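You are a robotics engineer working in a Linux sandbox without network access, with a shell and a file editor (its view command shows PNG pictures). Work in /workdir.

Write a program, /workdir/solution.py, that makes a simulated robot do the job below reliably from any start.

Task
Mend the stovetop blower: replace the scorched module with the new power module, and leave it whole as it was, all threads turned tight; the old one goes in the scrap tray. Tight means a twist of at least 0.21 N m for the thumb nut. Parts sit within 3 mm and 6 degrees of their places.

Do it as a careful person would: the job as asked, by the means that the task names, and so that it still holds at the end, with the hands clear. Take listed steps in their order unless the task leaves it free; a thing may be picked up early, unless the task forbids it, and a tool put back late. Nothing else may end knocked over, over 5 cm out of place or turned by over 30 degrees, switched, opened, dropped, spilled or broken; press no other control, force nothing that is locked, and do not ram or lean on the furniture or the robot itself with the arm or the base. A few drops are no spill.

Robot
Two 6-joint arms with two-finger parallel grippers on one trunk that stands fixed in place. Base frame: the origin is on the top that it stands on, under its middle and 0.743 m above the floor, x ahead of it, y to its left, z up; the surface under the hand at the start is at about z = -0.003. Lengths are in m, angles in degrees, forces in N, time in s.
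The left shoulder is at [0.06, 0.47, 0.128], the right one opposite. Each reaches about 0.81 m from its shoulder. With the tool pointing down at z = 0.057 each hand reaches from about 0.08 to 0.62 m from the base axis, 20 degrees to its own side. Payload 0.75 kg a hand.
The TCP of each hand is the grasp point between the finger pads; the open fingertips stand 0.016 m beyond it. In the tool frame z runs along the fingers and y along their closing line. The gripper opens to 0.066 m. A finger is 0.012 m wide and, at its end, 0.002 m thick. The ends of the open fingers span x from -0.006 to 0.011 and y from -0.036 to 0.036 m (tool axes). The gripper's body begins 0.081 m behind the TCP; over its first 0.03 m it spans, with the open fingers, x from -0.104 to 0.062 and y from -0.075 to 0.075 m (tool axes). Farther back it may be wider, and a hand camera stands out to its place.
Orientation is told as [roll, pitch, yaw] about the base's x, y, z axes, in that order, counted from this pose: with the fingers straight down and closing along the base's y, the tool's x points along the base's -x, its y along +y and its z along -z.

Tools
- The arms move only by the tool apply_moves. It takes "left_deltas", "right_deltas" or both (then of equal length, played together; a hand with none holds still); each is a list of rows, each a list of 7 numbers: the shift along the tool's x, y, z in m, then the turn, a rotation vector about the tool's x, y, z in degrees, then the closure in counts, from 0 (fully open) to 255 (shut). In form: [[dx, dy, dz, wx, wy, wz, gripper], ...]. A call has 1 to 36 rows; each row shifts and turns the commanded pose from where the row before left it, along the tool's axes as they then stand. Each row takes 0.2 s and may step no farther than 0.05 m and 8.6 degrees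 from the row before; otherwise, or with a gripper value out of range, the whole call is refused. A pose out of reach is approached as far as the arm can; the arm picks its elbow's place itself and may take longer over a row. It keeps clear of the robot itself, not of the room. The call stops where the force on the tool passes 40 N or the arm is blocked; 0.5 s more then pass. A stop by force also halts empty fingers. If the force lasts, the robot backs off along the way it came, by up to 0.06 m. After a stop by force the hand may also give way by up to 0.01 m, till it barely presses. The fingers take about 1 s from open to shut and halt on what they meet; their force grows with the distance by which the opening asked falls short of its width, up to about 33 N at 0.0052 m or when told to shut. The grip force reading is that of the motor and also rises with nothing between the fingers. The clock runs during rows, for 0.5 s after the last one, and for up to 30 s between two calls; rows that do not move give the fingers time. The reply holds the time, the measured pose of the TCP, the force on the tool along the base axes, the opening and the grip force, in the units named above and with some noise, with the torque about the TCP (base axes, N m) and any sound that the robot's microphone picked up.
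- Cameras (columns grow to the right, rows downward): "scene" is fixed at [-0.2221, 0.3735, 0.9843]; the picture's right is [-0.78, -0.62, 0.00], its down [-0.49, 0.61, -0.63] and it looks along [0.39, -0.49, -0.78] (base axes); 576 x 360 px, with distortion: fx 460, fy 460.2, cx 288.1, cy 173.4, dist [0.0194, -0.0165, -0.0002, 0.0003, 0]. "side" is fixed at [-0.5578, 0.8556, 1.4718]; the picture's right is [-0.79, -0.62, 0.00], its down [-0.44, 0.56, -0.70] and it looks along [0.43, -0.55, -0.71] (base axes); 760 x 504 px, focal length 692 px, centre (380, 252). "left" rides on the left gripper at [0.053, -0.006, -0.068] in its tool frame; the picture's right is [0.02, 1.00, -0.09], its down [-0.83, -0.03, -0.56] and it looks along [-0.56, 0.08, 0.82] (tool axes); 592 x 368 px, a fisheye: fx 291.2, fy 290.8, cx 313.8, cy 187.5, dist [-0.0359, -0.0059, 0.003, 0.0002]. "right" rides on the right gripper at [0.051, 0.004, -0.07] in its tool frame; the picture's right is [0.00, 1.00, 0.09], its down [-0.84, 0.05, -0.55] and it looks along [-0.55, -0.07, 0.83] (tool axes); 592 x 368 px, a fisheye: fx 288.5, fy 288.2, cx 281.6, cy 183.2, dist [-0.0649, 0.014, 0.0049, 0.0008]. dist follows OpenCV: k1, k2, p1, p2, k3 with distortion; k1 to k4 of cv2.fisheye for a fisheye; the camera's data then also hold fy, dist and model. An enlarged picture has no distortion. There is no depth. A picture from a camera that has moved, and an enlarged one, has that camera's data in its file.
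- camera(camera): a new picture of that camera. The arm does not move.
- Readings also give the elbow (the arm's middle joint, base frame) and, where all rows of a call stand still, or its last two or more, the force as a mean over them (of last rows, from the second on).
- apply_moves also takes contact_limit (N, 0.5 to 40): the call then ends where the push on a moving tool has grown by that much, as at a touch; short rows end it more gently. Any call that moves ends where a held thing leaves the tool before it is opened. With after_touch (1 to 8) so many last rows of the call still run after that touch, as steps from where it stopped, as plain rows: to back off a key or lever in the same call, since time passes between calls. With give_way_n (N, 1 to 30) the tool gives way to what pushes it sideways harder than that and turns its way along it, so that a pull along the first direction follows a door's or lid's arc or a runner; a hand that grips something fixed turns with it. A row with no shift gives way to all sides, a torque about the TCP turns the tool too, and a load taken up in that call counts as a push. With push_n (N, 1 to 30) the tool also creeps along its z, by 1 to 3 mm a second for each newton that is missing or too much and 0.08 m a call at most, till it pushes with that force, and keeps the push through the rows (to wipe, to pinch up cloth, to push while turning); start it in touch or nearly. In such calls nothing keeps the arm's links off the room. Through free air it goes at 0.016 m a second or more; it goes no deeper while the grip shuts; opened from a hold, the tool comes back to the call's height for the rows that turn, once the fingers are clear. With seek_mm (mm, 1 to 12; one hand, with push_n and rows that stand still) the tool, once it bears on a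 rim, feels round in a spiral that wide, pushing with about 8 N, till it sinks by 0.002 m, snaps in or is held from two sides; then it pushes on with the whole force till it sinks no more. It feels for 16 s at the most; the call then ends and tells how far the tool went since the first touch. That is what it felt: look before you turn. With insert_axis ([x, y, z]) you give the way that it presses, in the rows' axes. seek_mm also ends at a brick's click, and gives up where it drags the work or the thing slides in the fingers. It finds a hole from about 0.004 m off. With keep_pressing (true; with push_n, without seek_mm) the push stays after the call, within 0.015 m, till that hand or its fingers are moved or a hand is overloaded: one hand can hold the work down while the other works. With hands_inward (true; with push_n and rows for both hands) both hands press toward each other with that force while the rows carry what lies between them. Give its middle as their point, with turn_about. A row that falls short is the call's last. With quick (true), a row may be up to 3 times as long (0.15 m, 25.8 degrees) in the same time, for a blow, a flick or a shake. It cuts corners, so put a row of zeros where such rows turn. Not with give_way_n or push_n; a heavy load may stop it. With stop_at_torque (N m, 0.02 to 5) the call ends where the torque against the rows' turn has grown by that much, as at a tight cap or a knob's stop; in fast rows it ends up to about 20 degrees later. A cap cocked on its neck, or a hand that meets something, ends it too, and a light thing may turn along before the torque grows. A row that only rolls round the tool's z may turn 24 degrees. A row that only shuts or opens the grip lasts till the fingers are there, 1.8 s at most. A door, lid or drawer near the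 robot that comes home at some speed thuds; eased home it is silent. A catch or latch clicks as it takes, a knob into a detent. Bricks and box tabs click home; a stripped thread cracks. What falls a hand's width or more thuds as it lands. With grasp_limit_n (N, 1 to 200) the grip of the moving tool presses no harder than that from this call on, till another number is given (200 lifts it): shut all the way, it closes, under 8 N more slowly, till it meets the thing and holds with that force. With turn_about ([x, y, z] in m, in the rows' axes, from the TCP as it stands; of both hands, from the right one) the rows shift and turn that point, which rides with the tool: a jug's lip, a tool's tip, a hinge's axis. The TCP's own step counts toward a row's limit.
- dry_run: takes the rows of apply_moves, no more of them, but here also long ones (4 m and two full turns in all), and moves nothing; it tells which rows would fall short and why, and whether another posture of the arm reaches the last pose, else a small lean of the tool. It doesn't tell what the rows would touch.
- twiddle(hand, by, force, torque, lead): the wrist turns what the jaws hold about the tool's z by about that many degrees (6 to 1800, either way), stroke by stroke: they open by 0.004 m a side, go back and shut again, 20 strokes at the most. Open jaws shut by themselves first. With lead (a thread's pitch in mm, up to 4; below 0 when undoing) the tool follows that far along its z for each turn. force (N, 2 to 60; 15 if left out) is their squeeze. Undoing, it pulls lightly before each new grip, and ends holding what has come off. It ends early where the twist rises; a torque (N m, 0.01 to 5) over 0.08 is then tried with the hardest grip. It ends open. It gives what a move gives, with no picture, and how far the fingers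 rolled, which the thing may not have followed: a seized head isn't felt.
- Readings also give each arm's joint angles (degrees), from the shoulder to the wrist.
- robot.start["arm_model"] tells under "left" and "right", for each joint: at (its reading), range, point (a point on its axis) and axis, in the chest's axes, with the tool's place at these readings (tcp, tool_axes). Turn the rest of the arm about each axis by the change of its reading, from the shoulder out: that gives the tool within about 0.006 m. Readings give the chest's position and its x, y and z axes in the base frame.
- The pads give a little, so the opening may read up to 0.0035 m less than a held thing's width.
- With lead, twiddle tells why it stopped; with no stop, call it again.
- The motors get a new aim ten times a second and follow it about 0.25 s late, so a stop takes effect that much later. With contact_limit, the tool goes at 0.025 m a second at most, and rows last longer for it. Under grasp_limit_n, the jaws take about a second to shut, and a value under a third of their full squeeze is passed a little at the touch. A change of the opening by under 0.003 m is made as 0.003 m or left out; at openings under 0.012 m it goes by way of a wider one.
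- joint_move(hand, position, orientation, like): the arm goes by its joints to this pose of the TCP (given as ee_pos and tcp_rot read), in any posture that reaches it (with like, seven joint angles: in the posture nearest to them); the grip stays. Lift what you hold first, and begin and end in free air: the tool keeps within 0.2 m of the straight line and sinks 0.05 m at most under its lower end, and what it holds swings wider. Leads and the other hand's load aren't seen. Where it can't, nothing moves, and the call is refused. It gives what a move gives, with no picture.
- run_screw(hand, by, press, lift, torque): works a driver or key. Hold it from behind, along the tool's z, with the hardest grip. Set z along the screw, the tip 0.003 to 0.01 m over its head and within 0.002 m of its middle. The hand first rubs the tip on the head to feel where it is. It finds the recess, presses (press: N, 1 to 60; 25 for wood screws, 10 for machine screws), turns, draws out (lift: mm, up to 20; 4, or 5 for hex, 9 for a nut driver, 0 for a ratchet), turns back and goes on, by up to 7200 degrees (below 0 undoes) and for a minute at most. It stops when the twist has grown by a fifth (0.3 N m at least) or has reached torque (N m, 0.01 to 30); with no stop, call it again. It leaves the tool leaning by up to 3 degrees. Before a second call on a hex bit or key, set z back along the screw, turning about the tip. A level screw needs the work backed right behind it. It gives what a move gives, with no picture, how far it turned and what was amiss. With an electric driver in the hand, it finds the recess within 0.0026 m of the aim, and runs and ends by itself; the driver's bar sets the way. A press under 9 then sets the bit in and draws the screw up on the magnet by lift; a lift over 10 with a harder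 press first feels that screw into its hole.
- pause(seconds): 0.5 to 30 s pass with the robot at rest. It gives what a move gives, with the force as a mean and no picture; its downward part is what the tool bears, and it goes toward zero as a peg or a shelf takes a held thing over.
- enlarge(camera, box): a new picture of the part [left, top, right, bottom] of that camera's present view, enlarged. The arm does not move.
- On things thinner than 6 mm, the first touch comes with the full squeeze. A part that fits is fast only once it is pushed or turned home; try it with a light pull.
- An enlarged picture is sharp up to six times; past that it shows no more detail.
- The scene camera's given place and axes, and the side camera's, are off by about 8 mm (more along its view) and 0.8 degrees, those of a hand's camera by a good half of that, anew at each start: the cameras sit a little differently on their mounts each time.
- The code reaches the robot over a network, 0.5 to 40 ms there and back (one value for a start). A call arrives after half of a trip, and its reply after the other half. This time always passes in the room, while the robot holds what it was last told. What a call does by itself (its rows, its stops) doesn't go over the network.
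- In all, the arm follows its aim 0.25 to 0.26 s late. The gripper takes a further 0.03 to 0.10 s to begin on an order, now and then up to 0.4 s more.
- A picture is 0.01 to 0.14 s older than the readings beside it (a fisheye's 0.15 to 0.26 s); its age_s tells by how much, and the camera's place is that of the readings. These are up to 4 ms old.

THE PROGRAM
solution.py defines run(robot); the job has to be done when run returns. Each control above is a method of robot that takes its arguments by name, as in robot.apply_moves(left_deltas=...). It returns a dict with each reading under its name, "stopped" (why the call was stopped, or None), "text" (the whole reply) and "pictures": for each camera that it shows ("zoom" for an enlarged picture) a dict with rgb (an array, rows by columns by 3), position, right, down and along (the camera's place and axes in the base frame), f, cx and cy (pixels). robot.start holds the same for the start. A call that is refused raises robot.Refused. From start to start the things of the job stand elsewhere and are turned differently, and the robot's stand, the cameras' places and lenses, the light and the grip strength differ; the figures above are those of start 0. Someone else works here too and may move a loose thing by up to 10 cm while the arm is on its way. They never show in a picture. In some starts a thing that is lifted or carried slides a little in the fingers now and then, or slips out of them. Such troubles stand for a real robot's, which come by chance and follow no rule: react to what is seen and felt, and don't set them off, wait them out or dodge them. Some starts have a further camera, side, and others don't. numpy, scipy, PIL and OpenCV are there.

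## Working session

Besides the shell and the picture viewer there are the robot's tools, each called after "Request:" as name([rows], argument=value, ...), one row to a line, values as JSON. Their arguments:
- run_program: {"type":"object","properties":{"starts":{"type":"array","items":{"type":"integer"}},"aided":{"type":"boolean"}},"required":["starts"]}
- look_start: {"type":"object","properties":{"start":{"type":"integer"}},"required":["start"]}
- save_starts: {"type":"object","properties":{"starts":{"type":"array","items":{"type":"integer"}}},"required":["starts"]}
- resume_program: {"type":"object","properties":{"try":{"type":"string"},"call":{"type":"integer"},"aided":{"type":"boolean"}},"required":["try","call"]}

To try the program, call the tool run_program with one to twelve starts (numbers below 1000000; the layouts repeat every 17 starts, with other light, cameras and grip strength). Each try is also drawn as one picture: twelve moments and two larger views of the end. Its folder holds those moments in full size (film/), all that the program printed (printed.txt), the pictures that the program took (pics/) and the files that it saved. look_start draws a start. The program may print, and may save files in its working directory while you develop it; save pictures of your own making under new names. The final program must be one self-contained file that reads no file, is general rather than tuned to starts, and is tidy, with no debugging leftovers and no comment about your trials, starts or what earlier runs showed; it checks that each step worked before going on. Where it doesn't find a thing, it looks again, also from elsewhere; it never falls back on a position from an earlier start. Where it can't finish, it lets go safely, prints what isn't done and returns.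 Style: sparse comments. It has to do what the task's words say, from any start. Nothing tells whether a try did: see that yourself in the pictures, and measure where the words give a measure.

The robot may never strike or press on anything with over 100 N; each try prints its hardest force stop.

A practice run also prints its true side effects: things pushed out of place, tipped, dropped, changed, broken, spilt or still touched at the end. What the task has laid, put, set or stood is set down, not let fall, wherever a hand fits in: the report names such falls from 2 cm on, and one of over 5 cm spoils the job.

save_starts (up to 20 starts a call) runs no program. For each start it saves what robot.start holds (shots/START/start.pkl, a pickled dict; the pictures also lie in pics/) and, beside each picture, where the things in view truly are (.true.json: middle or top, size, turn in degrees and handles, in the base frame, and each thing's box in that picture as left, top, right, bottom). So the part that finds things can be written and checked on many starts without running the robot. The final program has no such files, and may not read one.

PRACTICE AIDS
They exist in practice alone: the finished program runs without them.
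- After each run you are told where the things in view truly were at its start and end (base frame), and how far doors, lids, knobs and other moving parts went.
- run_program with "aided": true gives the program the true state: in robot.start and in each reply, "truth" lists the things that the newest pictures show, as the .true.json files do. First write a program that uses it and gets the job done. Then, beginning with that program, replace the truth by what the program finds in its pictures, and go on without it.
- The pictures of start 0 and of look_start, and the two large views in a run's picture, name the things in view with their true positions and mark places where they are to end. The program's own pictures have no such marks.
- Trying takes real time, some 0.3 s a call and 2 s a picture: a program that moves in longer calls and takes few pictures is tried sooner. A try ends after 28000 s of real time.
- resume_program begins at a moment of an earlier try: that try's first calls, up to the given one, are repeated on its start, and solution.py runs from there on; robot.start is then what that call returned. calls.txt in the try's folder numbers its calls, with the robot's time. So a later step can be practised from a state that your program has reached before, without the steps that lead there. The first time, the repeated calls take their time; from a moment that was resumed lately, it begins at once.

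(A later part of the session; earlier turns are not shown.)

```bash
cd /workdir; cat dev/parts/6_survey.py dev/parts/7_look.py
```

```text
# ---------------------------------------------------------------- finding things

def blower_head(scale):
    nuts = [model("nut", scale).at(seat("nut", scale, x)) for x in (-STUD_X, STUD_X)]
    return Shape.union([model("bracket", scale).at(seat("bracket", scale)), *nuts])


def spot_nuts(view):
    found = view.match(model("nut", 1), [shift(*view.camera()[:2, 3], 0.14)], 0.2, colour="brass", keep=8)
    return [(score, T[:3, 3] + [0, 0, 0.015]) for score, T in found if score > 0.08]


def spot_blower(view):
    """Seeks two brass nuts a stud spacing apart, with the propeller beside them."""
    head, eye, results = blower_head(1), view.camera()[:3, 3], []
    blades = apply(seat("bracket", 1), [solid.mean(0) * MM for solid in propeller()])
    for (_, a), (_, b) in itertools.permutations(spot_nuts(view), 2):
        if 0.08 < length(a - b) < 0.125:
            middle = eye + ((a + b) / 2 - eye) * 2 * STUD_X * MM / length(a - b)
            guess = pose(middle) @ turn(z=heading(a - b)) @ shift(z=-0.159)
            for score, T in view.match(head, [guess], 0.006, keep=1):
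                colours = sample(view.image, pixels(view.lens, apply(inverse(view.camera()) @ T, blades))[None])
                results.append((score * tint("brass", colours).mean(), pose([*(a + b)[:2] / 2, -0.005], T[:3, :3])))
    return best_of(results)


def spot_leaflet(views, table, covers):
    """The rough pose of the leaflet's front edge, from the printed, tinted patch ahead."""
    total = count = 0
    for view in views:
        image, grid = view.plan(shift(0.25, 0, table), 360, 0.002)
        level = np.log(cv2.medianBlur(image, 3) + 15)
        busy = (cv2.morphologyEx(level.mean(-1), cv2.MORPH_GRADIENT, np.ones((5, 5))) * 2 - 0.3).clip(0, 1)
        warm = level[..., 0] - level[..., 1:].mean(-1)
        paper, grid = cv2.blur(busy + (warm * 10).clip(-1, 1) * (abs(warm) < 0.3), (5, 5))[::5, ::5], grid[::5, ::5]
        shown = view.shows(grid.reshape(-1, 3), covers).reshape(paper.shape)
        shown &= (abs(grid[..., 0] - 0.37) < 0.18) & (abs(grid[..., 1]) < 0.56)
        total, count = total + paper * shown, count + shown
    paper = total / np.maximum(count, 1)
    paper = ((paper - np.percentile(paper[count > 0], 30) - 0.25).clip(-0.25, 0.3) * (count > 0)).astype("f4")
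    y, x = np.mgrid[-35:36, -35:36]
    results = []
    for yaw in range(-45, 46, 3):
        depth, width, _ = apply(turn(z=-yaw), np.stack([x, y, 0 * x], -1)).transpose(2, 0, 1)
        inside = np.clip(depth + 0.5, 0, 1) * np.clip(21 + 0.15 * depth - abs(width), 0, 1)
        stencil = ((inside - 0.3) * (abs(depth - 4) < 10) * (abs(width) < 28)).astype("f4")
        _, top, _, (column, row) = cv2.minMaxLoc(cv2.filter2D(paper, -1, stencil, borderType=cv2.BORDER_CONSTANT))
        results.append((top, pose(grid[row, column]) @ turn(z=yaw)))
    return best_of(results)[1]


def fit_leaflet(views, table, covers):
    """The wedge round the leaflet: a close one if its outline is found, else a generous one."""
    def placed(values):
        return rough @ shift(*values[:2]) @ turn(z=values[2]) @ np.diag([1 + values[3]] * 3 + [1])

    def sighting(view):
        camera = inverse(view.camera())
        return view, view.edges(LEAFLET, rough, covers), lambda values: camera @ placed(values)

    rough, results = spot_leaflet(views, table, covers), []
    sightings = [seen for seen in map(sighting, views) if len(seen[1]) > 20]
    starts = itertools.product((-0.005, 0.01, 0.025), (-0.02, 0, 0.02), (-2, 2), (-0.05, 0, 0.05))
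    for start in starts if len(sightings) > 2 else ():
        T = placed(adjust(sightings, [0.05, 0.05, 10, 0.05], (9, 6, 4, 3, 3), start))
        results.append((np.mean([view.agreement(LEAFLET, T, covers) for view, _, _ in sightings]), T))
    score, T = best_of(results)
    note("leaflet", score, rough[:2, 3] * 1e3)
    return easel(5).at(T) if score > 0.56 else easel(20).at(rough)


def calibrate(arm, views, T, scale, known=False):
    """Fits the arm's errors to views of the whole blower; gives the blower's pose and scale."""
    nut, head = model("nut", scale), blower_head(scale)
    seats = [seat("nut", scale, x) for x in (-STUD_X, STUD_X)]
    stack = [model(kind, scale).at(seat(kind, scale)) for kind in ("foot", "module", "copper", "sink", "bracket")]
    body, crown = Shape.union(stack), [0, 0, 15 * scale * MM]
    spread = np.r_[ERROR_SPREAD, np.array([0.03, 0.03, 0.006, 10, 0.05]) * (0.001 if known else 1), MM, MM]

    def blower(values):
        return nudge(T, [*values[17:20], 0, 0, values[20]]) @ np.diag([1 + values[21]] * 3 + [1])

    def placed(values, k=None):
        return blower(values) if k is None else blower(values) @ raised(seats[k], values[22 + k])

    def seen(view, k=None):
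        return lambda values: inverse(view.camera(values)) @ placed(values, k)

    def misses(values):
        return np.array([pixels(view.lens, apply(relative(values), point)) - place
                         for view, relative, point, place in marks])

    marks = []
    for view in views:
        guesses = [raised(T @ turn(z=yaw), z) for yaw in (-7, 0, 7) for z in np.linspace(-0.04, 0.04, 7)]
        for _, rough in view.match(head, guesses, 0.055, keep=1):
            covers = [stack[-1].at(rough)]
            for k in (0, 1):
                score, N = best_of([refine(view, nut, N, [0.003, 0.003, 0.008, 1, 1, 0.01], covers)
                                    for _, N in view.match(nut, [rough @ seats[k]], 0.01, covers, keep=1)])
                if score > 0.45:
                    marks.append((view, seen(view, k), crown, pixels(view.lens, apply(inverse(view.camera()) @ N, crown))))
    if len(marks) < len(views):
        raise Trouble("the blower isn't seen clearly")
    values = np.zeros(len(spread))
    for softness in (200, 20, 5, 2, 2):
        trust = 1 / np.hypot(1, length(misses(values)) / softness)[:, None]
        values = spread * least_squares(lambda u: np.r_[(misses(u * spread) * trust).ravel(), u], values / spread).x
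    note("marks", length(misses(values)).round(1))
    arm.errors, arm.doubt = values[:17], 2 * MM
    nuts = [nut.at(placed(values, k)) for k in (0, 1)]
    sightings = [(view, view.edges(body, placed(values), nuts), seen(view)) for view in views]
    sightings += [(view, view.edges(nut, placed(values, k), [body.at(placed(values))]), seen(view, k))
                  for view in views for k in (0, 1)]
    values = adjust(sightings, spread, (6, 5, 4, 3, 3, 3), values)
    note("calibrated", np.median(length(misses(values))).round(2), (values / spread).round(1))
    arm.errors = values[:17]
    return nudge(T, [*values[17:20], 0, 0, values[20]]), scale * (1 + values[21])


# ---------------------------------------------------------------- keeping track of things

SYMMETRY = {"nut": 20, "module": 90, "copper": 180, "sink": 180, "tray": 180, "bracket": 360, "foot": 360}
SURE = {"nut": 0.5, "module": 0.52, "copper": 0.54, "sink": 0.54, "tray": 0.35, "bracket": 0.42, "foot": 0.4}

# other ways in which a part may lie (degrees about its x), each with the point to grip (mm),
# the hand's turns, and the angle at which to let it go so that it settles further on
Tumble = namedtuple("Tumble", "angle pivot spins release")
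TUMBLES = {"nut": [Tumble(41, (0, 0, 8), (90, 270), 0), Tumble(90, (0, 0, 9), (90, 270), 25),
                   Tumble(180, (0, 0, 7.5), range(0, 360, 30), 102)],
           "bracket": [Tumble(-90, (0, -46, 24.5), (90, 270), -43), Tumble(85, (0, 0, 24.5), (90, 270), 5)],
           "sink": [Tumble(90, (0, 12, 19), (0, 180), 50), Tumble(180, (0, 0, 10), (0, 180), 125)],
           "copper": [Tumble(90, (0, 14, 4), (0, 180), 55)],
           "module": [Tumble(90, (0, 0, 6), (90, 270), 45)]}


def assembly(bench, thing):
    """The shape of a thing with all that is mounted on it, and the shapes that may hide it."""
    parts = bench.carried_by(thing)
    return Shape.union([thing.shape] + [part.shape.at(part.local) for part in parts]), bench.bodies([thing, *parts])


def fit_module(view, thing, T, covers):
    """Fits a module on top of the blower, by its colour first, as the empty pocket has the same outline."""
    guesses = [raised(T, z * MM) @ turn(z=yaw) for z in (0, -2, 2) for yaw in range(-42, 48, 6)]
    found = view.match(thing.shape, guesses, 0.04, covers, thing.colour, keep=2)
    return best_of([(0, T)] + [refine(view, thing.shape, G, [0.002] * 3 + [2] * 3, covers) for _, G in found])


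def locate(bench, view, thing, T, radius):
    """Fits a thing to the view within radius of T; gives the score and the pose."""
    def merit(fit):
        return fit[0] - 0.004 * length(offset(T, fit[1])[3:5])

    shape, covers = assembly(bench, thing)
    spread, steps = np.array([0.004, 0.004, 0.004, 3, 3, 3]), [[0] * 5 + [yaw] for yaw in (0, -5, 5, -10, 10)]
    if thing.carrier:
        _, across, along = view.tool()[:3, :3].T
        shares = np.arange(-0.7 * radius, 0.71 * radius, 0.0021)
        steps = [np.r_[slide * along, 1.4 * tilt / MM * across] for slide in shares for tilt in shares]
    elif view.arm.blinkered():
        spread = np.array([0.003, 0.003, 0.00005, 0.01, 0.01, 3])
    elif thing.kind != "bracket" and not on_blower(bench, T):
        spread = np.array([0.005, 0.005, view.arm.doubt, 0.2, 0.2, 6])
    elif thing.kind == "module":
        return fit_module(view, thing, T, covers)
    near = refine(view, shape, T, spread, covers)
    if near[0] > SURE[thing.kind] + 0.16:
        return near
    found = view.match(shape, [nudge(T, step) for step in steps], radius, covers, keep=6, axes=T[:3, :3])
    fits = [refine(view, shape, G, 2 * spread, covers, (20, 14, 9, 6, 4, 3)[first:])
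            for _, G in [near, *found] for first in (0, 2)]
    far = refine(view, shape, max(fits, key=merit)[1], spread, covers)
    return far if merit(far) > merit(near) + 0.01 else near


def look(arm, thing, radius=0.02, strictness=1):
    """Measures a thing, or the blower that it is mounted on; gives the view, or None if it isn't there."""
    bench = arm.bench
    whole = bench.foot if thing.carrier is bench.foot else thing
    view = arm.zoom(thing.body().centre, whole.shape.radius + radius)
    T = whole.here()
    if whole is bench.foot:
        T = shift(*T[:2, 3], bench.table) @ turn(z=heading(T[:2, 0]))
    score, T = locate(bench, view, whole, T, radius)
    note("look", whole.name, score, offset(whole.here(), T) * [1e3, 1e3, 1e3, 1, 1, 1], show=(view, *assembly(bench, whole), T))
    if score < strictness * SURE[whole.kind]:
        return None
    whole.place(T, whole.carrier)
    return view


def misfit(bench, view, thing):
    """Measures how a mounted part sits; gives its offset from the seat in the blower's axes."""
    covers, foot, T = bench.bodies([thing]), bench.foot.here(), thing.here()
    if thing.kind == "nut":
        foot = raised(foot, bench.table - foot[2, 3])
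        for _ in range(2):
            score, T = refine(view, thing.shape, T, [0.004, 0.004, 0.006, 0.3, 0.3, 0.01], covers, (20, 14, 9, 6, 4, 3, 3))
    elif thing.kind == "module":
        score, T = fit_module(view, thing, T, covers)
    else:
        score, T = best_of([refine(view, thing.shape, raised(T, z * MM), [0.002] * 3 + [2] * 3, covers) for z in (-2, 0, 2)])
    note("misfit", thing.name, score, offset(thing.seat, inverse(foot) @ T) * [1e3, 1e3, 1e3, 1, 1, 1], show=(view, thing.shape, covers, T))
    if score < SURE[thing.kind] * 0.8:
        thing.lost = True
        raise Trouble(f"the {thing.name} isn't seen in its seat")
    return offset(thing.seat, inverse(foot) @ T)


def lying(bench, thing, angle=0):
    """The pose in which a thing rests on the table; as a rule the bracket leans back on a blade."""
    T = turn(x=angle or (-43 if thing.kind == "bracket" else 0))
    return raised(T, bench.table - apply(T, thing.shape.corners)[:, 2].min())


def ways_of_lying(thing):
    return [0] + [tumble.angle for tumble in TUMBLES.get(thing.kind, ())]


def tumble_of(thing, T):
    return next((tumble for tumble in TUMBLES.get(thing.kind, ()) if (T @ turn(x=-tumble.angle))[2, 2] > 0.92), None)


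def candidates(bench, views, thing, angle):
    """Poses at which the thing may lie under these views, the likeliest first."""
    shape, found = assembly(bench, thing)[0], []
    covers = [other.body() for other in bench.things if thing not in (other, other.carrier) and other.local is not None
              and (other is not bench.tray or shape.radius > 0.04)]
    tiles, radius = ((-0.12, 0, 0.12), 0.065) if shape.high[2] > 0.05 else ((0,), 0.2)
    rest, yaws = lying(bench, thing, angle), range(0, 360 if angle % 180 else SYMMETRY[thing.kind], 10)
    for view, x, y in itertools.product(views, tiles, tiles):
        eye, sight = view.camera()[:3, 3], view.tool()[:3, :3] @ SIGHT
        centre = (eye + sight * (bench.table - eye[2]) / sight[2])[:2] + [x, y]
        found += view.match(shape, [shift(*centre) @ turn(z=yaw) @ rest for yaw in yaws], radius, covers, thing.colour, 30)
    twins = [other.here() for other in bench.things if other.kind == thing.kind and other is not thing]
    poses = []
    for _, T in sorted(found, key=lambda result: -result[0]):
        nearby = [sum(length((T - other)[:3, 3]) < 0.02 for other in others) for others in (twins, poses)]
        if -0.07 < T[0, 3] < 0.58 and abs(T[1, 3]) < 0.6 and nearby[0] == 0 and nearby[1] < 2:
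            poses.append(T)
    return poses


def lookalikes(bench, view, thing, T):
    """Other ways of lying that can be taken for T in this view."""
    if thing.kind == "nut":
        return [T @ shift(z=thing.shape.high[2]) @ turn(y=180)]
    if thing.kind == "bracket" and tumble_of(thing, T):
        hub = pose(apply(SHAFT, [0, 0, BLADE_PLANE]) * bench.scale * MM)
        return [T @ hub @ turn(y=angle) @ turn(z=flip) @ inverse(hub) for angle in range(0, 360, 90) for flip in (0, 180)]
    if thing.kind in ("bracket", "sink", "copper") and on_blower(bench, T):
        studs = [shift(x * bench.scale * MM) for x in (-STUD_X, STUD_X)]
        return [bench.foot.here() @ thing.seat @ stud @ turn(z=swing) @ inverse(stud)
                for stud in studs for swing in (-60, -40, -20, 20, 40, 60)]
    if thing.kind == "sink":
        faces = [turn(z=heading(T[:2, 0]) + yaw) @ lying(bench, thing, angle)
                 for angle, yaw in ((0, 0), (90, 0), (90, 180), (180, 0))]
        return [shift(*(thing.shape.at(T).centre - thing.shape.at(face).centre)[:2]) @ face for face in faces]
    eye, centre = view.camera()[:3, 3], thing.shape.at(T).centre
    stands = [other.body() for other in bench.carried_by(None) if other.kind in ("sink", "copper") and other is not thing]
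    return [pose((eye - centre) * (stand.high[2] - T[2, 3]) / (eye - centre)[2]) @ T
            for stand in stands if thing.kind in ("copper", "module") and stand.hides(eye, centre[None], 0.02)[0]]


def plausible(bench, view, thing, T):
    """Whether a fit can be the thing itself, rather than its likeness in something else."""
    body, covers, eye = thing.shape.at(T), bench.bodies([thing]), view.camera()[:3, 3]
    if body.low[2] < bench.table - 0.012 - 2 * view.arm.doubt:
        return False
    if thing.kind in ("foot", "tray") or thing.kind == "nut" and on_blower(bench, T):
        return True
    if any(cover.hides(eye, body.centre[None], -3 * MM)[0] for cover in [*bench.fixtures, bench.foot.body()]):
        return False
    if thing.kind in ("module", "copper") and T[2, 3] > bench.table + 0.025:
        return view.tinted(body, thing.colour, covers)
    if thing.kind == "module":
        return view.tinted(body, "brass", covers) == (thing.colour == "brass")
    if thing.kind == "nut":
        return abs(body.low[2] - bench.table) < 7 * MM
    return not (thing.kind == "sink" and T[2, 2] < -0.5 and view.tinted(body, "warm", covers))


def confirm(bench, thing, T):
    """Takes a close look at a place where the thing may be."""
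    arm, body = bench.lookout(T), assembly(bench, thing)[0].at(T)
    if not arm.overlook(body.centre, np.clip(body.high[2] + 0.13, 0.2, 0.33), bench.outlook):
        return False
    view = arm.zoom(body.centre, body.radius + 0.04)
    score, T = locate(bench, view, thing, T, 0.04)
    score, T = best_of([(score, T)] + [locate(bench, view, thing, G, 0.01) for G in lookalikes(bench, view, thing, T)])
    note("confirm", thing.name, score, T[:3, 3] * 1e3, show=(view, *assembly(bench, thing), T))
    found = score >= SURE[thing.kind] and plausible(bench, view, thing, T)
    if found:
        thing.place(T)
    return found


def scan(bench):
    """Pictures of the whole table from both hands."""
    views = []
    for arm in bench.arms:
        for x, y, yaw, lean in ((0.13, 0.29, 0, 10), (0.08, 0.14, 0, 10), (0.22, 0.14, 0, 10), (0.3, 0.14, 180, 20),
                                (0.3, 0.33, 180, 20)):
            with contextlib.suppress(NoWay):
                arm.travel(arm.via(shift(x, y * arm.sign, 0.36) @ turn(z=yaw) @ turn(y=lean) @ DOWN))
                views.append(arm.glance())
        arm.go_home()
    return views


def find_blower(bench, views):
    """Looks down on each likely nut till the whole blower shows."""
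    nuts = sorted((nut for view in views for nut in spot_nuts(view)), key=lambda nut: -nut[0])
    for spin, (_, top) in zip((0, 60, -60, 120, -120, 0, 60, -60), nuts):
        arm = bench.arm_for(pose(top))
        score, T = spot_blower(arm.glance()) if arm.overlook(top, 0.36, spin) else (0, None)
        note("blower", score, top * 1e3)
        arm.go_home()
        if score > 0.22:
            return T
    raise Trouble("the blower can't be found")


def search(bench, thing, views=None):
    """Finds a thing in these views or round its last place, or else anywhere on the table."""
    def found(views, tries):
        return any(confirm(bench, thing, T) for angle in ways_of_lying(thing)
                   for T in candidates(bench, views, thing, angle)[:tries])

    def perched():
        keep_track(bench, bench.named("heat sink"))
        return confirm(bench, thing, perches(bench, thing)[0])

    if not views:
        arm, spot = bench.lookout(thing.here()), thing.here()[:3, 3]
        views = [arm.glance() for spin in (0, 110, -110) if arm.overlook(spot, 0.36, bench.outlook + spin)]
    if not (found(views, 3) or thing.kind == "copper" and perched() or found(scan(bench), 6)):
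        raise Trouble(f"the {thing.name} can't be found")


def keep_track(bench, thing):
    if not confirm(bench, thing, thing.here()):
        search(bench, thing)


def tune(arm, known):
    """Calibrates an arm on views of the whole blower from all round."""
    bench, views = arm.bench, []
    T = bench.foot.here()
    crown = apply(T, [0, 0, 0.14])
    for spin, outward, sideways in ((0, 0, 0), (50, 25, 15), (100, 5, -15), (150, 20, 0), (60, 30, -20), (0, 35, 0),
                                    (-60, 10, -20), (-100, 25, 20), (-150, 10, 0), (-30, 5, 20)):
        if arm.overlook(crown, 0.285 + outward * MM, spin, outward, sideways):
            views.append(arm.zoom(crown, 0.1))
    arm.go_home()
    return calibrate(arm, views, T, bench.scale, known)
```

```bash
cd /workdir; cat dev/parts/8_work.py
```

```text
# ---------------------------------------------------------------- handling

# where the fingertips go (mm), the hand's turns, the widths to be felt (mm), the squeeze (N) and the weight (kg)
Grip = namedtuple("Grip", "point spins widths squeeze load")
GRIP = {"nut": Grip((0, 0, 3.2), range(0, 360, 30), (25,), 15, 0),
        "bracket": Grip((0, -4, 12), (270, 90), (28, 22), 200, 0.15),
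        "sink": Grip((0, 0, 19), (0, 180), (50, 38), 200, 0.15),
        "copper": Grip((0, 0, 2), (0, 180), (40, 8), 200, 0.3),
        "module": Grip((0, 0, 5.5), (0, 90, 180, 270), (40,), 25, 0)}
# leans of the hand (degrees), each with the clearance that it has to gain (mm)
LEANS = {sign * lean: cost for lean, cost in ((0, 0), (8, 2.4), (16, 4.8), (25, 7.5), (35, 11), (45, 11.5)) for sign in (1, -1)}
PITCH, THREAD = MM, 6.5 * MM
# how far a part may be seen off its seat: sideways and in height (mm), and turned (degrees)
LEEWAY = {"nut": (3, 10, 180), "bracket": (2.5, 4, 5), "sink": (2.5, 4, 5), "copper": (2.5, 4.5, 5), "module": (1.2, 3, 5)}
# depths (mm) at which a part is checked on its way down the studs
ENTRY = {"nut": (2.2,), "bracket": (2.2, 9), "sink": (2.2, 9, 16), "copper": (2.2, 9)}
SPIRAL = [(0, 0), (0, 0), (1, 0), (-1, 0), (0, 1), (0, -1), (1.3, 1.3), (-1.3, -1.3), (1.3, -1.3), (-1.3, 1.3)]


def width(bench, thing):
    return GRIP[thing.kind].widths[0] * bench.scale * MM


def opening(bench, thing):
    cramped = thing.kind == "nut" and (thing.carrier or on_blower(bench, thing.here()))
    return min(OPEN, width(bench, thing) + (0.009 if cramped else 0.018))


def back(thing):
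    return shift(z=-0.036 if thing.kind == "nut" else -0.055)


def holds(arm, thing):
    widths = np.array(GRIP[thing.kind].widths) * arm.bench.scale * MM
    return abs(arm.gap - widths).min() < 4.5 * MM and arm.closure == 255


def grips(bench, thing, tumble):
    """Tool poses in the thing's frame, each with a cost for being awkward."""
    def grip(point, angle, spin, lean, depth):
        hand = turn(x=-angle) @ turn(z=spin) @ DOWN @ turn(y=lean) @ shift(z=depth * MM) @ inverse(PAD)
        return pose(np.array(point) * bench.scale * MM) @ hand

    usual, options = GRIP[thing.kind], []
    for lean, spin in itertools.product(LEANS, () if tumble else usual.spins):
        blinded = (thing.kind, spin) == ("bracket", 90)
        options.append((LEANS[lean] + 7 * blinded, grip(usual.point, 0, spin, lean, -9 * blinded - 3 * (abs(lean) > 30))))
    if tumble or thing.kind == "bracket":
        angle, pivot, spins, _ = tumble or TUMBLES["bracket"][0]
        options += [(12 * (not tumble) + LEANS[lean] / 4, grip(pivot, angle, spin, lean, 3))
                    for lean in LEANS for spin in spins if spin % 180 or not lean]
    return [(cost * MM, T) for cost, T in options if PALM.at(T).clearance([thing.shape], AMPLE) > 2 * MM
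            and fingers(opening(bench, thing)).at(T).clearance([thing.shape], AMPLE) > MM]


def seats(bench, thing):
    yaws = range(0, 360, SYMMETRY[thing.kind]) if thing.kind in ("nut", "module") else [0]
    return [bench.foot.here() @ thing.seat @ turn(z=yaw) for yaw in yaws]


def perches(bench, thing):
    """The copper plate waits on the heat sink, where it is easier to take up again."""
    sink = bench.named("heat sink")
    return [sink.here() @ shift(z=sink.shape.high[2]) @ turn(z=yaw) for yaw in (0, 180) if thing.kind == "copper"]


def stud_top(bench):
    return bench.foot.here()[2, 3] + STUD_TOP * bench.scale * MM


def on_blower(bench, T):
    return length(T[:2, 3] - bench.foot.here()[:2, 3]) < 0.06 and T[2, 3] > bench.table + 0.05


def lift(bench, T):
    """How far a thing at T has to rise to be free."""
    return stud_top(bench) - T[2, 3] + 0.018 if on_blower(bench, T) else 0.04


def parking(arms, thing, tipped=False):
    """Free places on the table that these arms can reach, the handiest first, for a thing as it lies or tipped on."""
    bench, cell, tumble = arms[0].bench, 0.004, tumble_of(thing, thing.here())
    angle = 0 if not tumble else tumble.release if tipped else tumble.angle
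    free = np.ones((400, 400), "u1")
    free[:187] = 0
    kept = [other.body() for other in bench.things if other.kind in ("foot", "tray", "module") and other is not thing]
    kept += [other.shape.at(other.berth) for other in bench.things if other.berth is not None and other is not thing]
    for bodies, margin in ((bench.bodies([thing]), 1), (kept, 9)):
        for _, corners in Shape.union(bodies).solids:
            outline = cv2.convexHull((corners[:, 1::-1] / cell + 200).astype("i4"))
            cv2.polylines(cv2.fillConvexPoly(free, outline, 0), [outline], True, 0, margin)
    distance = cv2.distanceTransform(free, cv2.DIST_L2, 5) * cell
    spots = np.mgrid[0:0.47:0.02, -0.36:0.37:0.02].reshape(2, -1).T
    reach = np.array([length(spots - arm.shoulder[:2]) for arm in arms])
    effort = 0.3 * length(spots - bench.foot.here()[:2, 3]) + (abs(reach - 0.33).max(0) - 0.07).clip(0)
    effort += 1.5 * cv2.dilate(distance, np.ones((25, 25)))[tuple((spots / cell + 200).astype(int).T)]
    effort += 0 if thing.berth is None else 10 * length(spots - thing.berth[:2, 3])
    rest, places = lying(bench, thing, angle), []
    for yaw in range(0, 360, 15 if thing.kind in ("sink", "copper") else 30):
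        prints = spots[:, None] + apply(turn(z=yaw) @ rest, thing.shape.edges[::5, :3])[:, :2]
        space = distance[tuple((prints / cell + 200).astype(int).T)].min(0)
        cost = effort + np.maximum(8 * (0.03 - space), 2 * (space - 0.03))
        usable = (space > 0.014) & ((reach > 0.19) & (reach < 0.59)).all(0)
        places += [(cost[k], shift(*spots[k]) @ turn(z=yaw) @ rest) for k in np.flatnonzero(usable)]
    return [T for _, T in sorted(places, key=lambda place: place[0])[:1200]]


def room_at(arm, thing, T, grip, obstacles):
    tool = T @ grip
    too_flat = on_blower(arm.bench, T) and tool[2, 2] > -0.75
    if too_flat or not arm.reaches(tool @ back(thing), raised(tool, lift(arm.bench, T))):
        return -1
    room = arm.room(tool, opening(arm.bench, thing), obstacles)
    return room if room <= 0 else arm.room(tool @ back(thing), opening(arm.bench, thing), obstacles, room)


def best_place(arm, thing, grip, places):
    obstacles, best = arm.obstacles([thing]), (-1, None)
    for T in places:
        best = best_of([best, (room_at(arm, thing, T, grip, obstacles), T)])
        if best[0] >= AMPLE - MM:
            break
    return best


def best_grip(arm, thing, places):
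    """The merit and the grip that leaves the hand most room, both here and at one of the places."""
    def merit(room, cost):
        return room - cost - AMPLE * (room < 4.5 * MM) if room > MM else -1

    obstacles, best = arm.obstacles([thing]), (-1, None)
    for cost, grip in grips(arm.bench, thing, tumble_of(thing, thing.here())):
        room = room_at(arm, thing, thing.here(), grip, obstacles) if AMPLE - cost > best[0] else -1
        if merit(room, cost) > best[0]:
            best = best_of([best, (merit(min(room, best_place(arm, thing, grip, places)[0]), cost), grip)])
    note("grip", thing.name, best[0] * 1e3)
    return best


def allot(arm, parts):
    """Reserves a place on the table for each part, going back on a choice that leaves no room for the rest."""
    if not parts:
        return True
    part, done = parts[0], False
    places = parking([arm], part)
    for _ in range(8):
        merit, grip = best_grip(arm, part, places)
        if merit < 5 * MM:
            break
        berth = best_place(arm, part, grip, places)[1]
        part.place(berth)
        done = allot(arm, parts[1:])
        part.carrier, part.local, part.berth = arm.bench.foot, part.seat, berth if done else None
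        if done:
            break
        places = [T for T in places if length((T - berth)[:2, 3]) > 0.035]
    return done


def approach(arm, thing, choose):
    """Brings the open hand over a thing, following it if it has been moved; gives the grip and the view."""
    bench = arm.bench
    arm.spread(opening(bench, thing))
    for _ in range(4):
        grip, expected = choose(), thing.here()
        if grip is None:
            thing.lost = thing.carrier is None
            raise Trouble(f"the hand can't get at the {thing.name}")
        arm.travel(expected @ grip @ back(thing))
        view = look(arm, thing)
        if not view:
            search(bench, thing.carrier or thing)
        elif length(offset(expected, thing.here()) * [1, 1, 1, MM, MM, MM]) < 0.008:
            return grip, view
    raise Trouble(f"the {thing.name} doesn't stay in place")


def feel_top(arm, thing, tips):
    """Touches a part from above with the fingers half shut; gives how much higher it is than it was seen."""
    top = apply(thing.here(), [0, 0, thing.shape.high[2]])[2]
    arm.jaws(width(arm.bench, thing) / 2)
    arm.align(PAD, raised(tips, top - tips[2, 3]), 5 * MM, 2 * MM)
    arm.touch_down(5 * MM)
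    error = fingers(arm.gap).at(arm.here()).low[2] - top
    note("felt", thing.name, error * 1e3, (arm.bench.foot.here()[2, 3] + error - arm.bench.table) * 1e3)
    arm.move(raised(arm.here(), 0.015), 0.004, free=False)
    arm.jaws(opening(arm.bench, thing))
    return np.clip(error, -4 * MM, 4 * MM)


def close_on(arm, thing, tips, slack):
    """Shuts the fingertips there, or higher up if they go deeper than slack or catch what lies below."""
    def high_enough():
        return (arm.here() @ PAD - tips)[2, 3] > -slack

    higher = 0
    for _ in range(7):
        arm.align(PAD, raised(tips, higher), 0, MM)
        higher += 0.3 * slack
        if high_enough():
            arm.jaws(0, GRIP[thing.kind].squeeze)
            note("closed", thing.name, (arm.gap - width(arm.bench, thing)) * 1e3, offset(tips, arm.here() @ PAD) * [1e3, 1e3, 1e3, 1, 1, 1])
            if arm.gap > width(arm.bench, thing) + 4.5 * MM:
                higher += MM
            elif high_enough():
                return
            arm.jaws(opening(arm.bench, thing))


def pick(arm, thing, places):
    grip, _ = approach(arm, thing, lambda: best_grip(arm, thing, places)[1])
    origin = thing.here()
    tips, slack = origin @ grip @ PAD, 2.5 * MM
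    if thing.kind == "copper" and thing.carrier:
        # the module beneath is just as wide, so the fingertips have to stay above it
        corner = tips[2, 3] - fingers(arm.gap).at(origin @ grip).low[2]
        tips, slack = raised(tips, feel_top(arm, thing, tips) + corner + 0.4 * MM), 1.4 * MM
    close_on(arm, thing, tips, slack)
    grip = inverse(origin) @ arm.here()
    take_up(arm, thing)
    if (thing.local @ grip @ PAD - PAD)[2, 3] > 4.5 * MM and not on_blower(arm.bench, origin):
        set_down(arm, thing, [origin])
        raise Trouble(f"the {thing.name} has slid in the fingers")


def take_up(arm, thing):
    if not holds(arm, thing):
        thing.lost = True
        raise Trouble(f"the fingers missed the {thing.name}")
    thing.place(thing.here(), arm)
    arm.load = GRIP[thing.kind].load
    arm.move(raised(arm.here(), lift(arm.bench, thing.here())), 0.004, free=False)
    check_load(arm, thing)


def check_load(arm, thing):
    """Makes sure that the thing is still held, and measures how it sits in the fingers."""
    if not holds(arm, thing):
        raise Trouble(f"the {thing.name} has slipped out")
    if not look(arm, thing, 0.012) and not look(arm, thing, 0.03, 0.8):
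        raise Trouble(f"the {thing.name} has shifted in the fingers")


def let_go(arm, thing):
    arm.jaws(opening(arm.bench, thing))
    arm.load = 0
    arm.move(arm.here() @ back(thing), 0.008)


def lower(arm, thing, T):
    arm.move(raised(T, 4 * MM) @ inverse(thing.local), 0.004, free=False)
    arm.touch_down((thing.here() - T)[2, 3])


def bring(arm, thing, places):
    """Holds a thing over one of the places, which it gives."""
    room, T = best_place(arm, thing, inverse(thing.local), places)
    if room <= 0:
        raise Trouble(f"there is no room to put the {thing.name} down")
    arm.travel(raised(T, lift(arm.bench, T)) @ inverse(thing.local))
    check_load(arm, thing)
    return T


def set_down(arm, thing, places):
    bench = arm.bench
    if thing.carrier is not arm:
        pick(arm, thing, places)
    place = bring(arm, thing, places)
    lower(arm, thing, place)
    thing.place(thing.here())
    thing.berth, thing.lost = None, True
    let_go(arm, thing)
    topples = all(place[2, :3] @ lying(bench, thing, angle)[2, :3] < 0.99 for angle in ways_of_lying(thing))
    if topples or not look(arm, thing):
        search(bench, thing)
    thing.lost = False


def can_carry(arm, thing, places, least=4 * MM):
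    bench = arm.bench
    if not places or arm is not bench.main and any(on_blower(bench, T) and arm.span(T) > REACH
                                                   for T in (thing.here(), places[0])):
        return False
    if thing.carrier in bench.arms:
        return thing.carrier is arm and best_place(arm, thing, inverse(thing.local), places)[0] > 0
    return best_grip(arm, thing, places)[0] > least


def stopovers(taker, thing, tumble, places, goals, least):
    """Some of the places from which the taker can carry the thing on to a goal, once it has settled there."""
    def handy(T):
        settled = shift(*T[:2, 3]) @ turn(z=heading(T[:2, 0])) @ rest
        return any(room_at(taker, thing, settled, grip, obstacles) > max(8 * MM, least + cost) for cost, grip in onward)

    obstacles, rest = taker.obstacles([thing]), lying(taker.bench, thing, tumble.angle if tumble else 0)
    fitting = ((cost, grip) for cost, grip in grips(taker.bench, thing, tumble)
               if best_place(taker, thing, grip, goals)[0] > max(6 * MM, least + cost))
    onward = list(itertools.islice(fitting, 2))
    return list(itertools.islice(filter(handy, places), 150))


def relay(bench, thing, taker, goals, least):
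    """Moves a thing to where the taker can carry it on to a goal; tells whether a hand could do so."""
    for giver in (taker.partner, taker):
        stops = stopovers(taker, thing, tumble_of(thing, thing.here()), parking([giver, taker], thing), goals, least)
        if can_carry(giver, thing, stops, least):
            set_down(giver, thing, stops)
            return True
    return False


def way_out(bench, thing):
    """The shift along the table that leaves a hand most room to grip a thing, or None."""
    body, others, results = thing.body(), bench.bodies([thing]), []
    least = min(body.clearance(others, AMPLE), 3 * MM) - 1.5 * MM
    plain = [grip for cost, grip in grips(bench, thing, tumble_of(thing, thing.here())) if cost < 5 * MM]
    for yaw in range(0, 360, 15):
        for far in (0.012, 0.025, 0.04, 0.06, 0.08, 0.1, 0.12):
            step = apply(turn(z=yaw), [far, 0, 0])
            if body.at(pose(step)).clearance(others, AMPLE) < least or step[0] < min(0, -0.04 - body.low[0]):
                break
            T = pose(step) @ thing.here()
            room = max((room_at(bench.arm_for(T), thing, T, grip, others) for grip in plain), default=0)
            results += [(room - 0.1 * far, step)] * int(room > 6 * MM)
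            if room > AMPLE - MM:
                break
    return best_of(results)[1]


def shove(bench, thing, step):
    """Slides a thing with the shut fingers: from behind if they fit there, else pressed on its top."""
    def room(arm, tips):
        tool = tips @ inverse(PAD)
        return min(arm.room(T, 0, others) for T in (tool, tool @ back(thing), pose(step) @ tool))

    body, others = thing.body(), bench.bodies([thing])
    trail = body.centre - np.arange(0, 0.1, 0.002)[:, None] * unit(step)
    rear = next(point for point in trail if body.distance(point[None], 0.03) > 7 * MM + 0.4 * np.ptp(body.corners[:, 2]))
    front = body.centre + unit(step) * width(bench, thing) / 4
    for spot, press in ((shift(*rear[:2], bench.table), 0), (shift(*front[:2], body.high[2]), PRESS)):
        options = [(arm, spot @ turn(z=spin) @ DOWN @ turn(y=lean), LEANS[lean] * MM / 2)
                   for arm in bench.arms for spin in range(0, 360, 30) for lean in (0, 16, -16, 25, -25)]
        _, (arm, tips) = best_of([(room(arm, T) - cost - 0.01 * arm.span(T), (arm, T)) for arm, T, cost in options])
        note("shove", thing.name, room(arm, tips) * 1e3, step * 1e3, arm.side, press)
        if room(arm, tips) > 5 * MM:
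            break
    else:
        return
    arm.jaws(0, GRIP["nut"].squeeze)
    arm.travel(tips @ inverse(PAD) @ back(thing))
    thing.lost = True
    arm.align(PAD, tips, 5 * MM, 2 * MM)
    arm.touch_down(6 * MM)
    start = raised(arm.here(), 1.5 * MM - arm.give(press))
    arm.follow(arm.line(start, pose(step + unit(step) * 6 * MM) @ start, 0.004), free=False)
    thing.place(pose(step) @ thing.here())
    arm.move(arm.here() @ back(thing), 0.008, free=False)
    keep_track(bench, thing)
    thing.lost = False


def make_room(bench, thing, least):
    """If no hand can get at a thing, moves the nearest loose part aside, or else slides the thing out."""
    def distance(other, T=None):
        centre = apply(other.here() if T is None else T, other.shape.centre)
        return length((centre - spot)[:2]) - other.shape.radius

    spot = thing.body().centre
    if any(can_carry(arm, thing, [thing.here()]) for arm in bench.arms):
        return
    near = [other for other in bench.carried_by(None) if other.kind in ("bracket", "sink", "nut") and other is not thing
            and distance(other) < 0.09 and other.body().clearance(bench.bodies([other, thing]), AMPLE) > 3 * MM]
    for other, arm in itertools.product(sorted(near, key=distance), (bench.main, bench.main.partner)):
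        stops = [T for T in parking([arm], other) if distance(other, T) > 0.11]
        if can_carry(arm, other, stops, least):
            return set_down(arm, other, stops)
    if thing.carrier is None and thing.kind != "bracket" and spot[2] < bench.table + 0.035:
        step = way_out(bench, thing)
        if step is not None:
            shove(bench, thing, step)


def porter(bench, thing, places):
    """The arm that takes a thing to one of the places; if neither can, the thing or a neighbour is moved first."""
    taker = bench.arm_for(places[0])
    for least in (4 * MM, 4 * MM, 4 * MM, 0, -10 * MM, -1):
        for arm in sorted(bench.arms, key=lambda arm: max(arm.span(thing.here()), arm.span(places[0]))):
            if can_carry(arm, thing, places, least):
                return arm
        if not relay(bench, thing, taker, places, least):
            make_room(bench, thing, least)
    return thing.carrier if thing.carrier in bench.arms else taker


def set_right(bench, thing, goals):
    """Tips a part that has tumbled back onto its proper face, if possible where it is handy for its goals."""
    for _ in range(4):
        if not tumble_of(thing, thing.here()):
            return
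        arm = bench.arm_for(thing.here())
        places = parking([arm], thing, tipped=True)
        stops = stopovers(bench.arm_for(goals[0]), thing, None, places, goals, 4 * MM)
        places = stops if can_carry(arm, thing, stops) else places[:240]
        set_down(porter(bench, thing, places), thing, places)
    raise Trouble(f"the {thing.name} lies on the wrong face")


def sight_blower(arm, thing):
    """Measures the blower past the held part, for which the long parts have to step aside."""
    foot, start = arm.bench.foot, arm.here()
    if thing.kind in ("copper", "sink"):
        sides = [pose(y * foot.here()[:3, 1]) @ start for y in (-0.06, 0.06)]
        arm.travel(max(sides, key=lambda T: arm.room(T, arm.gap, arm.obstacles()) - 0.01 * arm.span(T)))
    if not look(arm, foot):
        search(arm.bench, foot)
        raise Trouble("the blower has moved")
    if thing.kind in ("copper", "sink"):
        bring(arm, thing, seats(arm.bench, thing))


def thread_on(arm, thing, goal):
    """Feels for the studs with the part's holes; once one hole has gone on, it swings the other about it."""
    def depths():
        return stud_top(bench) - apply(thing.here(), holes)[:, 2]

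    def sinks(depth):
        arm.dip(depth + 2.8 * MM - depths().mean(), free=False)
        check_load(arm, thing)
        note("entry", 0, 0, depths() * 1e3, offset(goal, thing.here()) * [1e3, 1e3, 1e3, 1, 1, 1])
        return depths().min() > depth

    bench = arm.bench
    holes = np.array([[-1, 0, 0], [1, 0, 0]]) * STUD_X * bench.scale * MM * (thing.kind != "nut")
    mouths = [shift(1.2 * MM * x, 1.2 * MM * y, stud_top(bench) - goal[2, 3]) @ goal for x, y in SPIRAL]
    swings = [0, 1, -1, 2, -2]
    while mouths:
        mouth = mouths.pop(0)
        arm.align(thing.local, mouth, 3 * MM, 0.5 * MM, 0.004)
        if all(sinks(depth * MM) for depth in ENTRY[thing.kind]):
            return
        if np.ptp(depths()) > 5 * MM:
            hole = pose(holes[depths().argmax()])
            mouths[:0], swings = [mouth @ hole @ turn(z=swing) @ inverse(hole) for swing in swings], []
        arm.move(raised(arm.here(), depths().max() + 0.012), 0.004, free=False)
        check_load(arm, thing)
    raise Trouble(f"the {thing.name} doesn't go onto the studs")


def mount(arm, thing):
    bench = arm.bench
    if thing.carrier is not arm:
        pick(arm, thing, seats(bench, thing))
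    goal = inverse(bench.foot.here()) @ bring(arm, thing, seats(bench, thing))
    sight_blower(arm, thing)
    goal = bench.foot.here() @ goal
    if thing.kind == "module":
        arm.move(raised(goal, 0.016) @ inverse(thing.local), 0.006)
        check_load(arm, thing)
        arm.align(thing.local, raised(goal, 2 * MM), 3 * MM, 0.35 * MM, 0.004)
    else:
        thread_on(arm, thing, goal)
    if thing.kind in ("module", "nut"):
        arm.touch_down((thing.here() - goal)[2, 3] - THREAD * (thing.kind == "nut"))
    else:
        lower(arm, thing, goal)
    note("mounted", thing.name, offset(goal, thing.here()) * [1e3, 1e3, 1e3, 1, 1, 1])
    rise = thing.here()[2, 3] - goal[2, 3]
    if rise > 0.015:
        raise Trouble(f"the {thing.name} sticks on its way down")
    thing.carrier, thing.local = bench.foot, raised(thing.seat, rise * (thing.kind == "nut"))
    let_go(arm, thing)
    if not seated(arm, thing):
        raise Trouble(f"the {thing.name} isn't home in its seat")


def seated(arm, thing):
    """Looks whether a part on the blower is home; if not, it counts as a loose thing."""
    bench, view = arm.bench, look(arm, thing)
    if not view:
        thing.lost = True
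        keep_track(bench, bench.foot)
        raise Trouble("the blower has moved")
    miss, (aside, high, turned) = misfit(bench, view, thing), LEEWAY[thing.kind]
    if length(miss[:2]) < aside * MM and abs(miss[2]) < high * MM and length(miss[3:]) < turned:
        thing.local = raised(thing.seat, miss[2] * (thing.kind == "nut"))
    else:
        thing.place(bench.foot.here() @ nudge(thing.seat, miss))
    return thing.carrier is bench.foot
```

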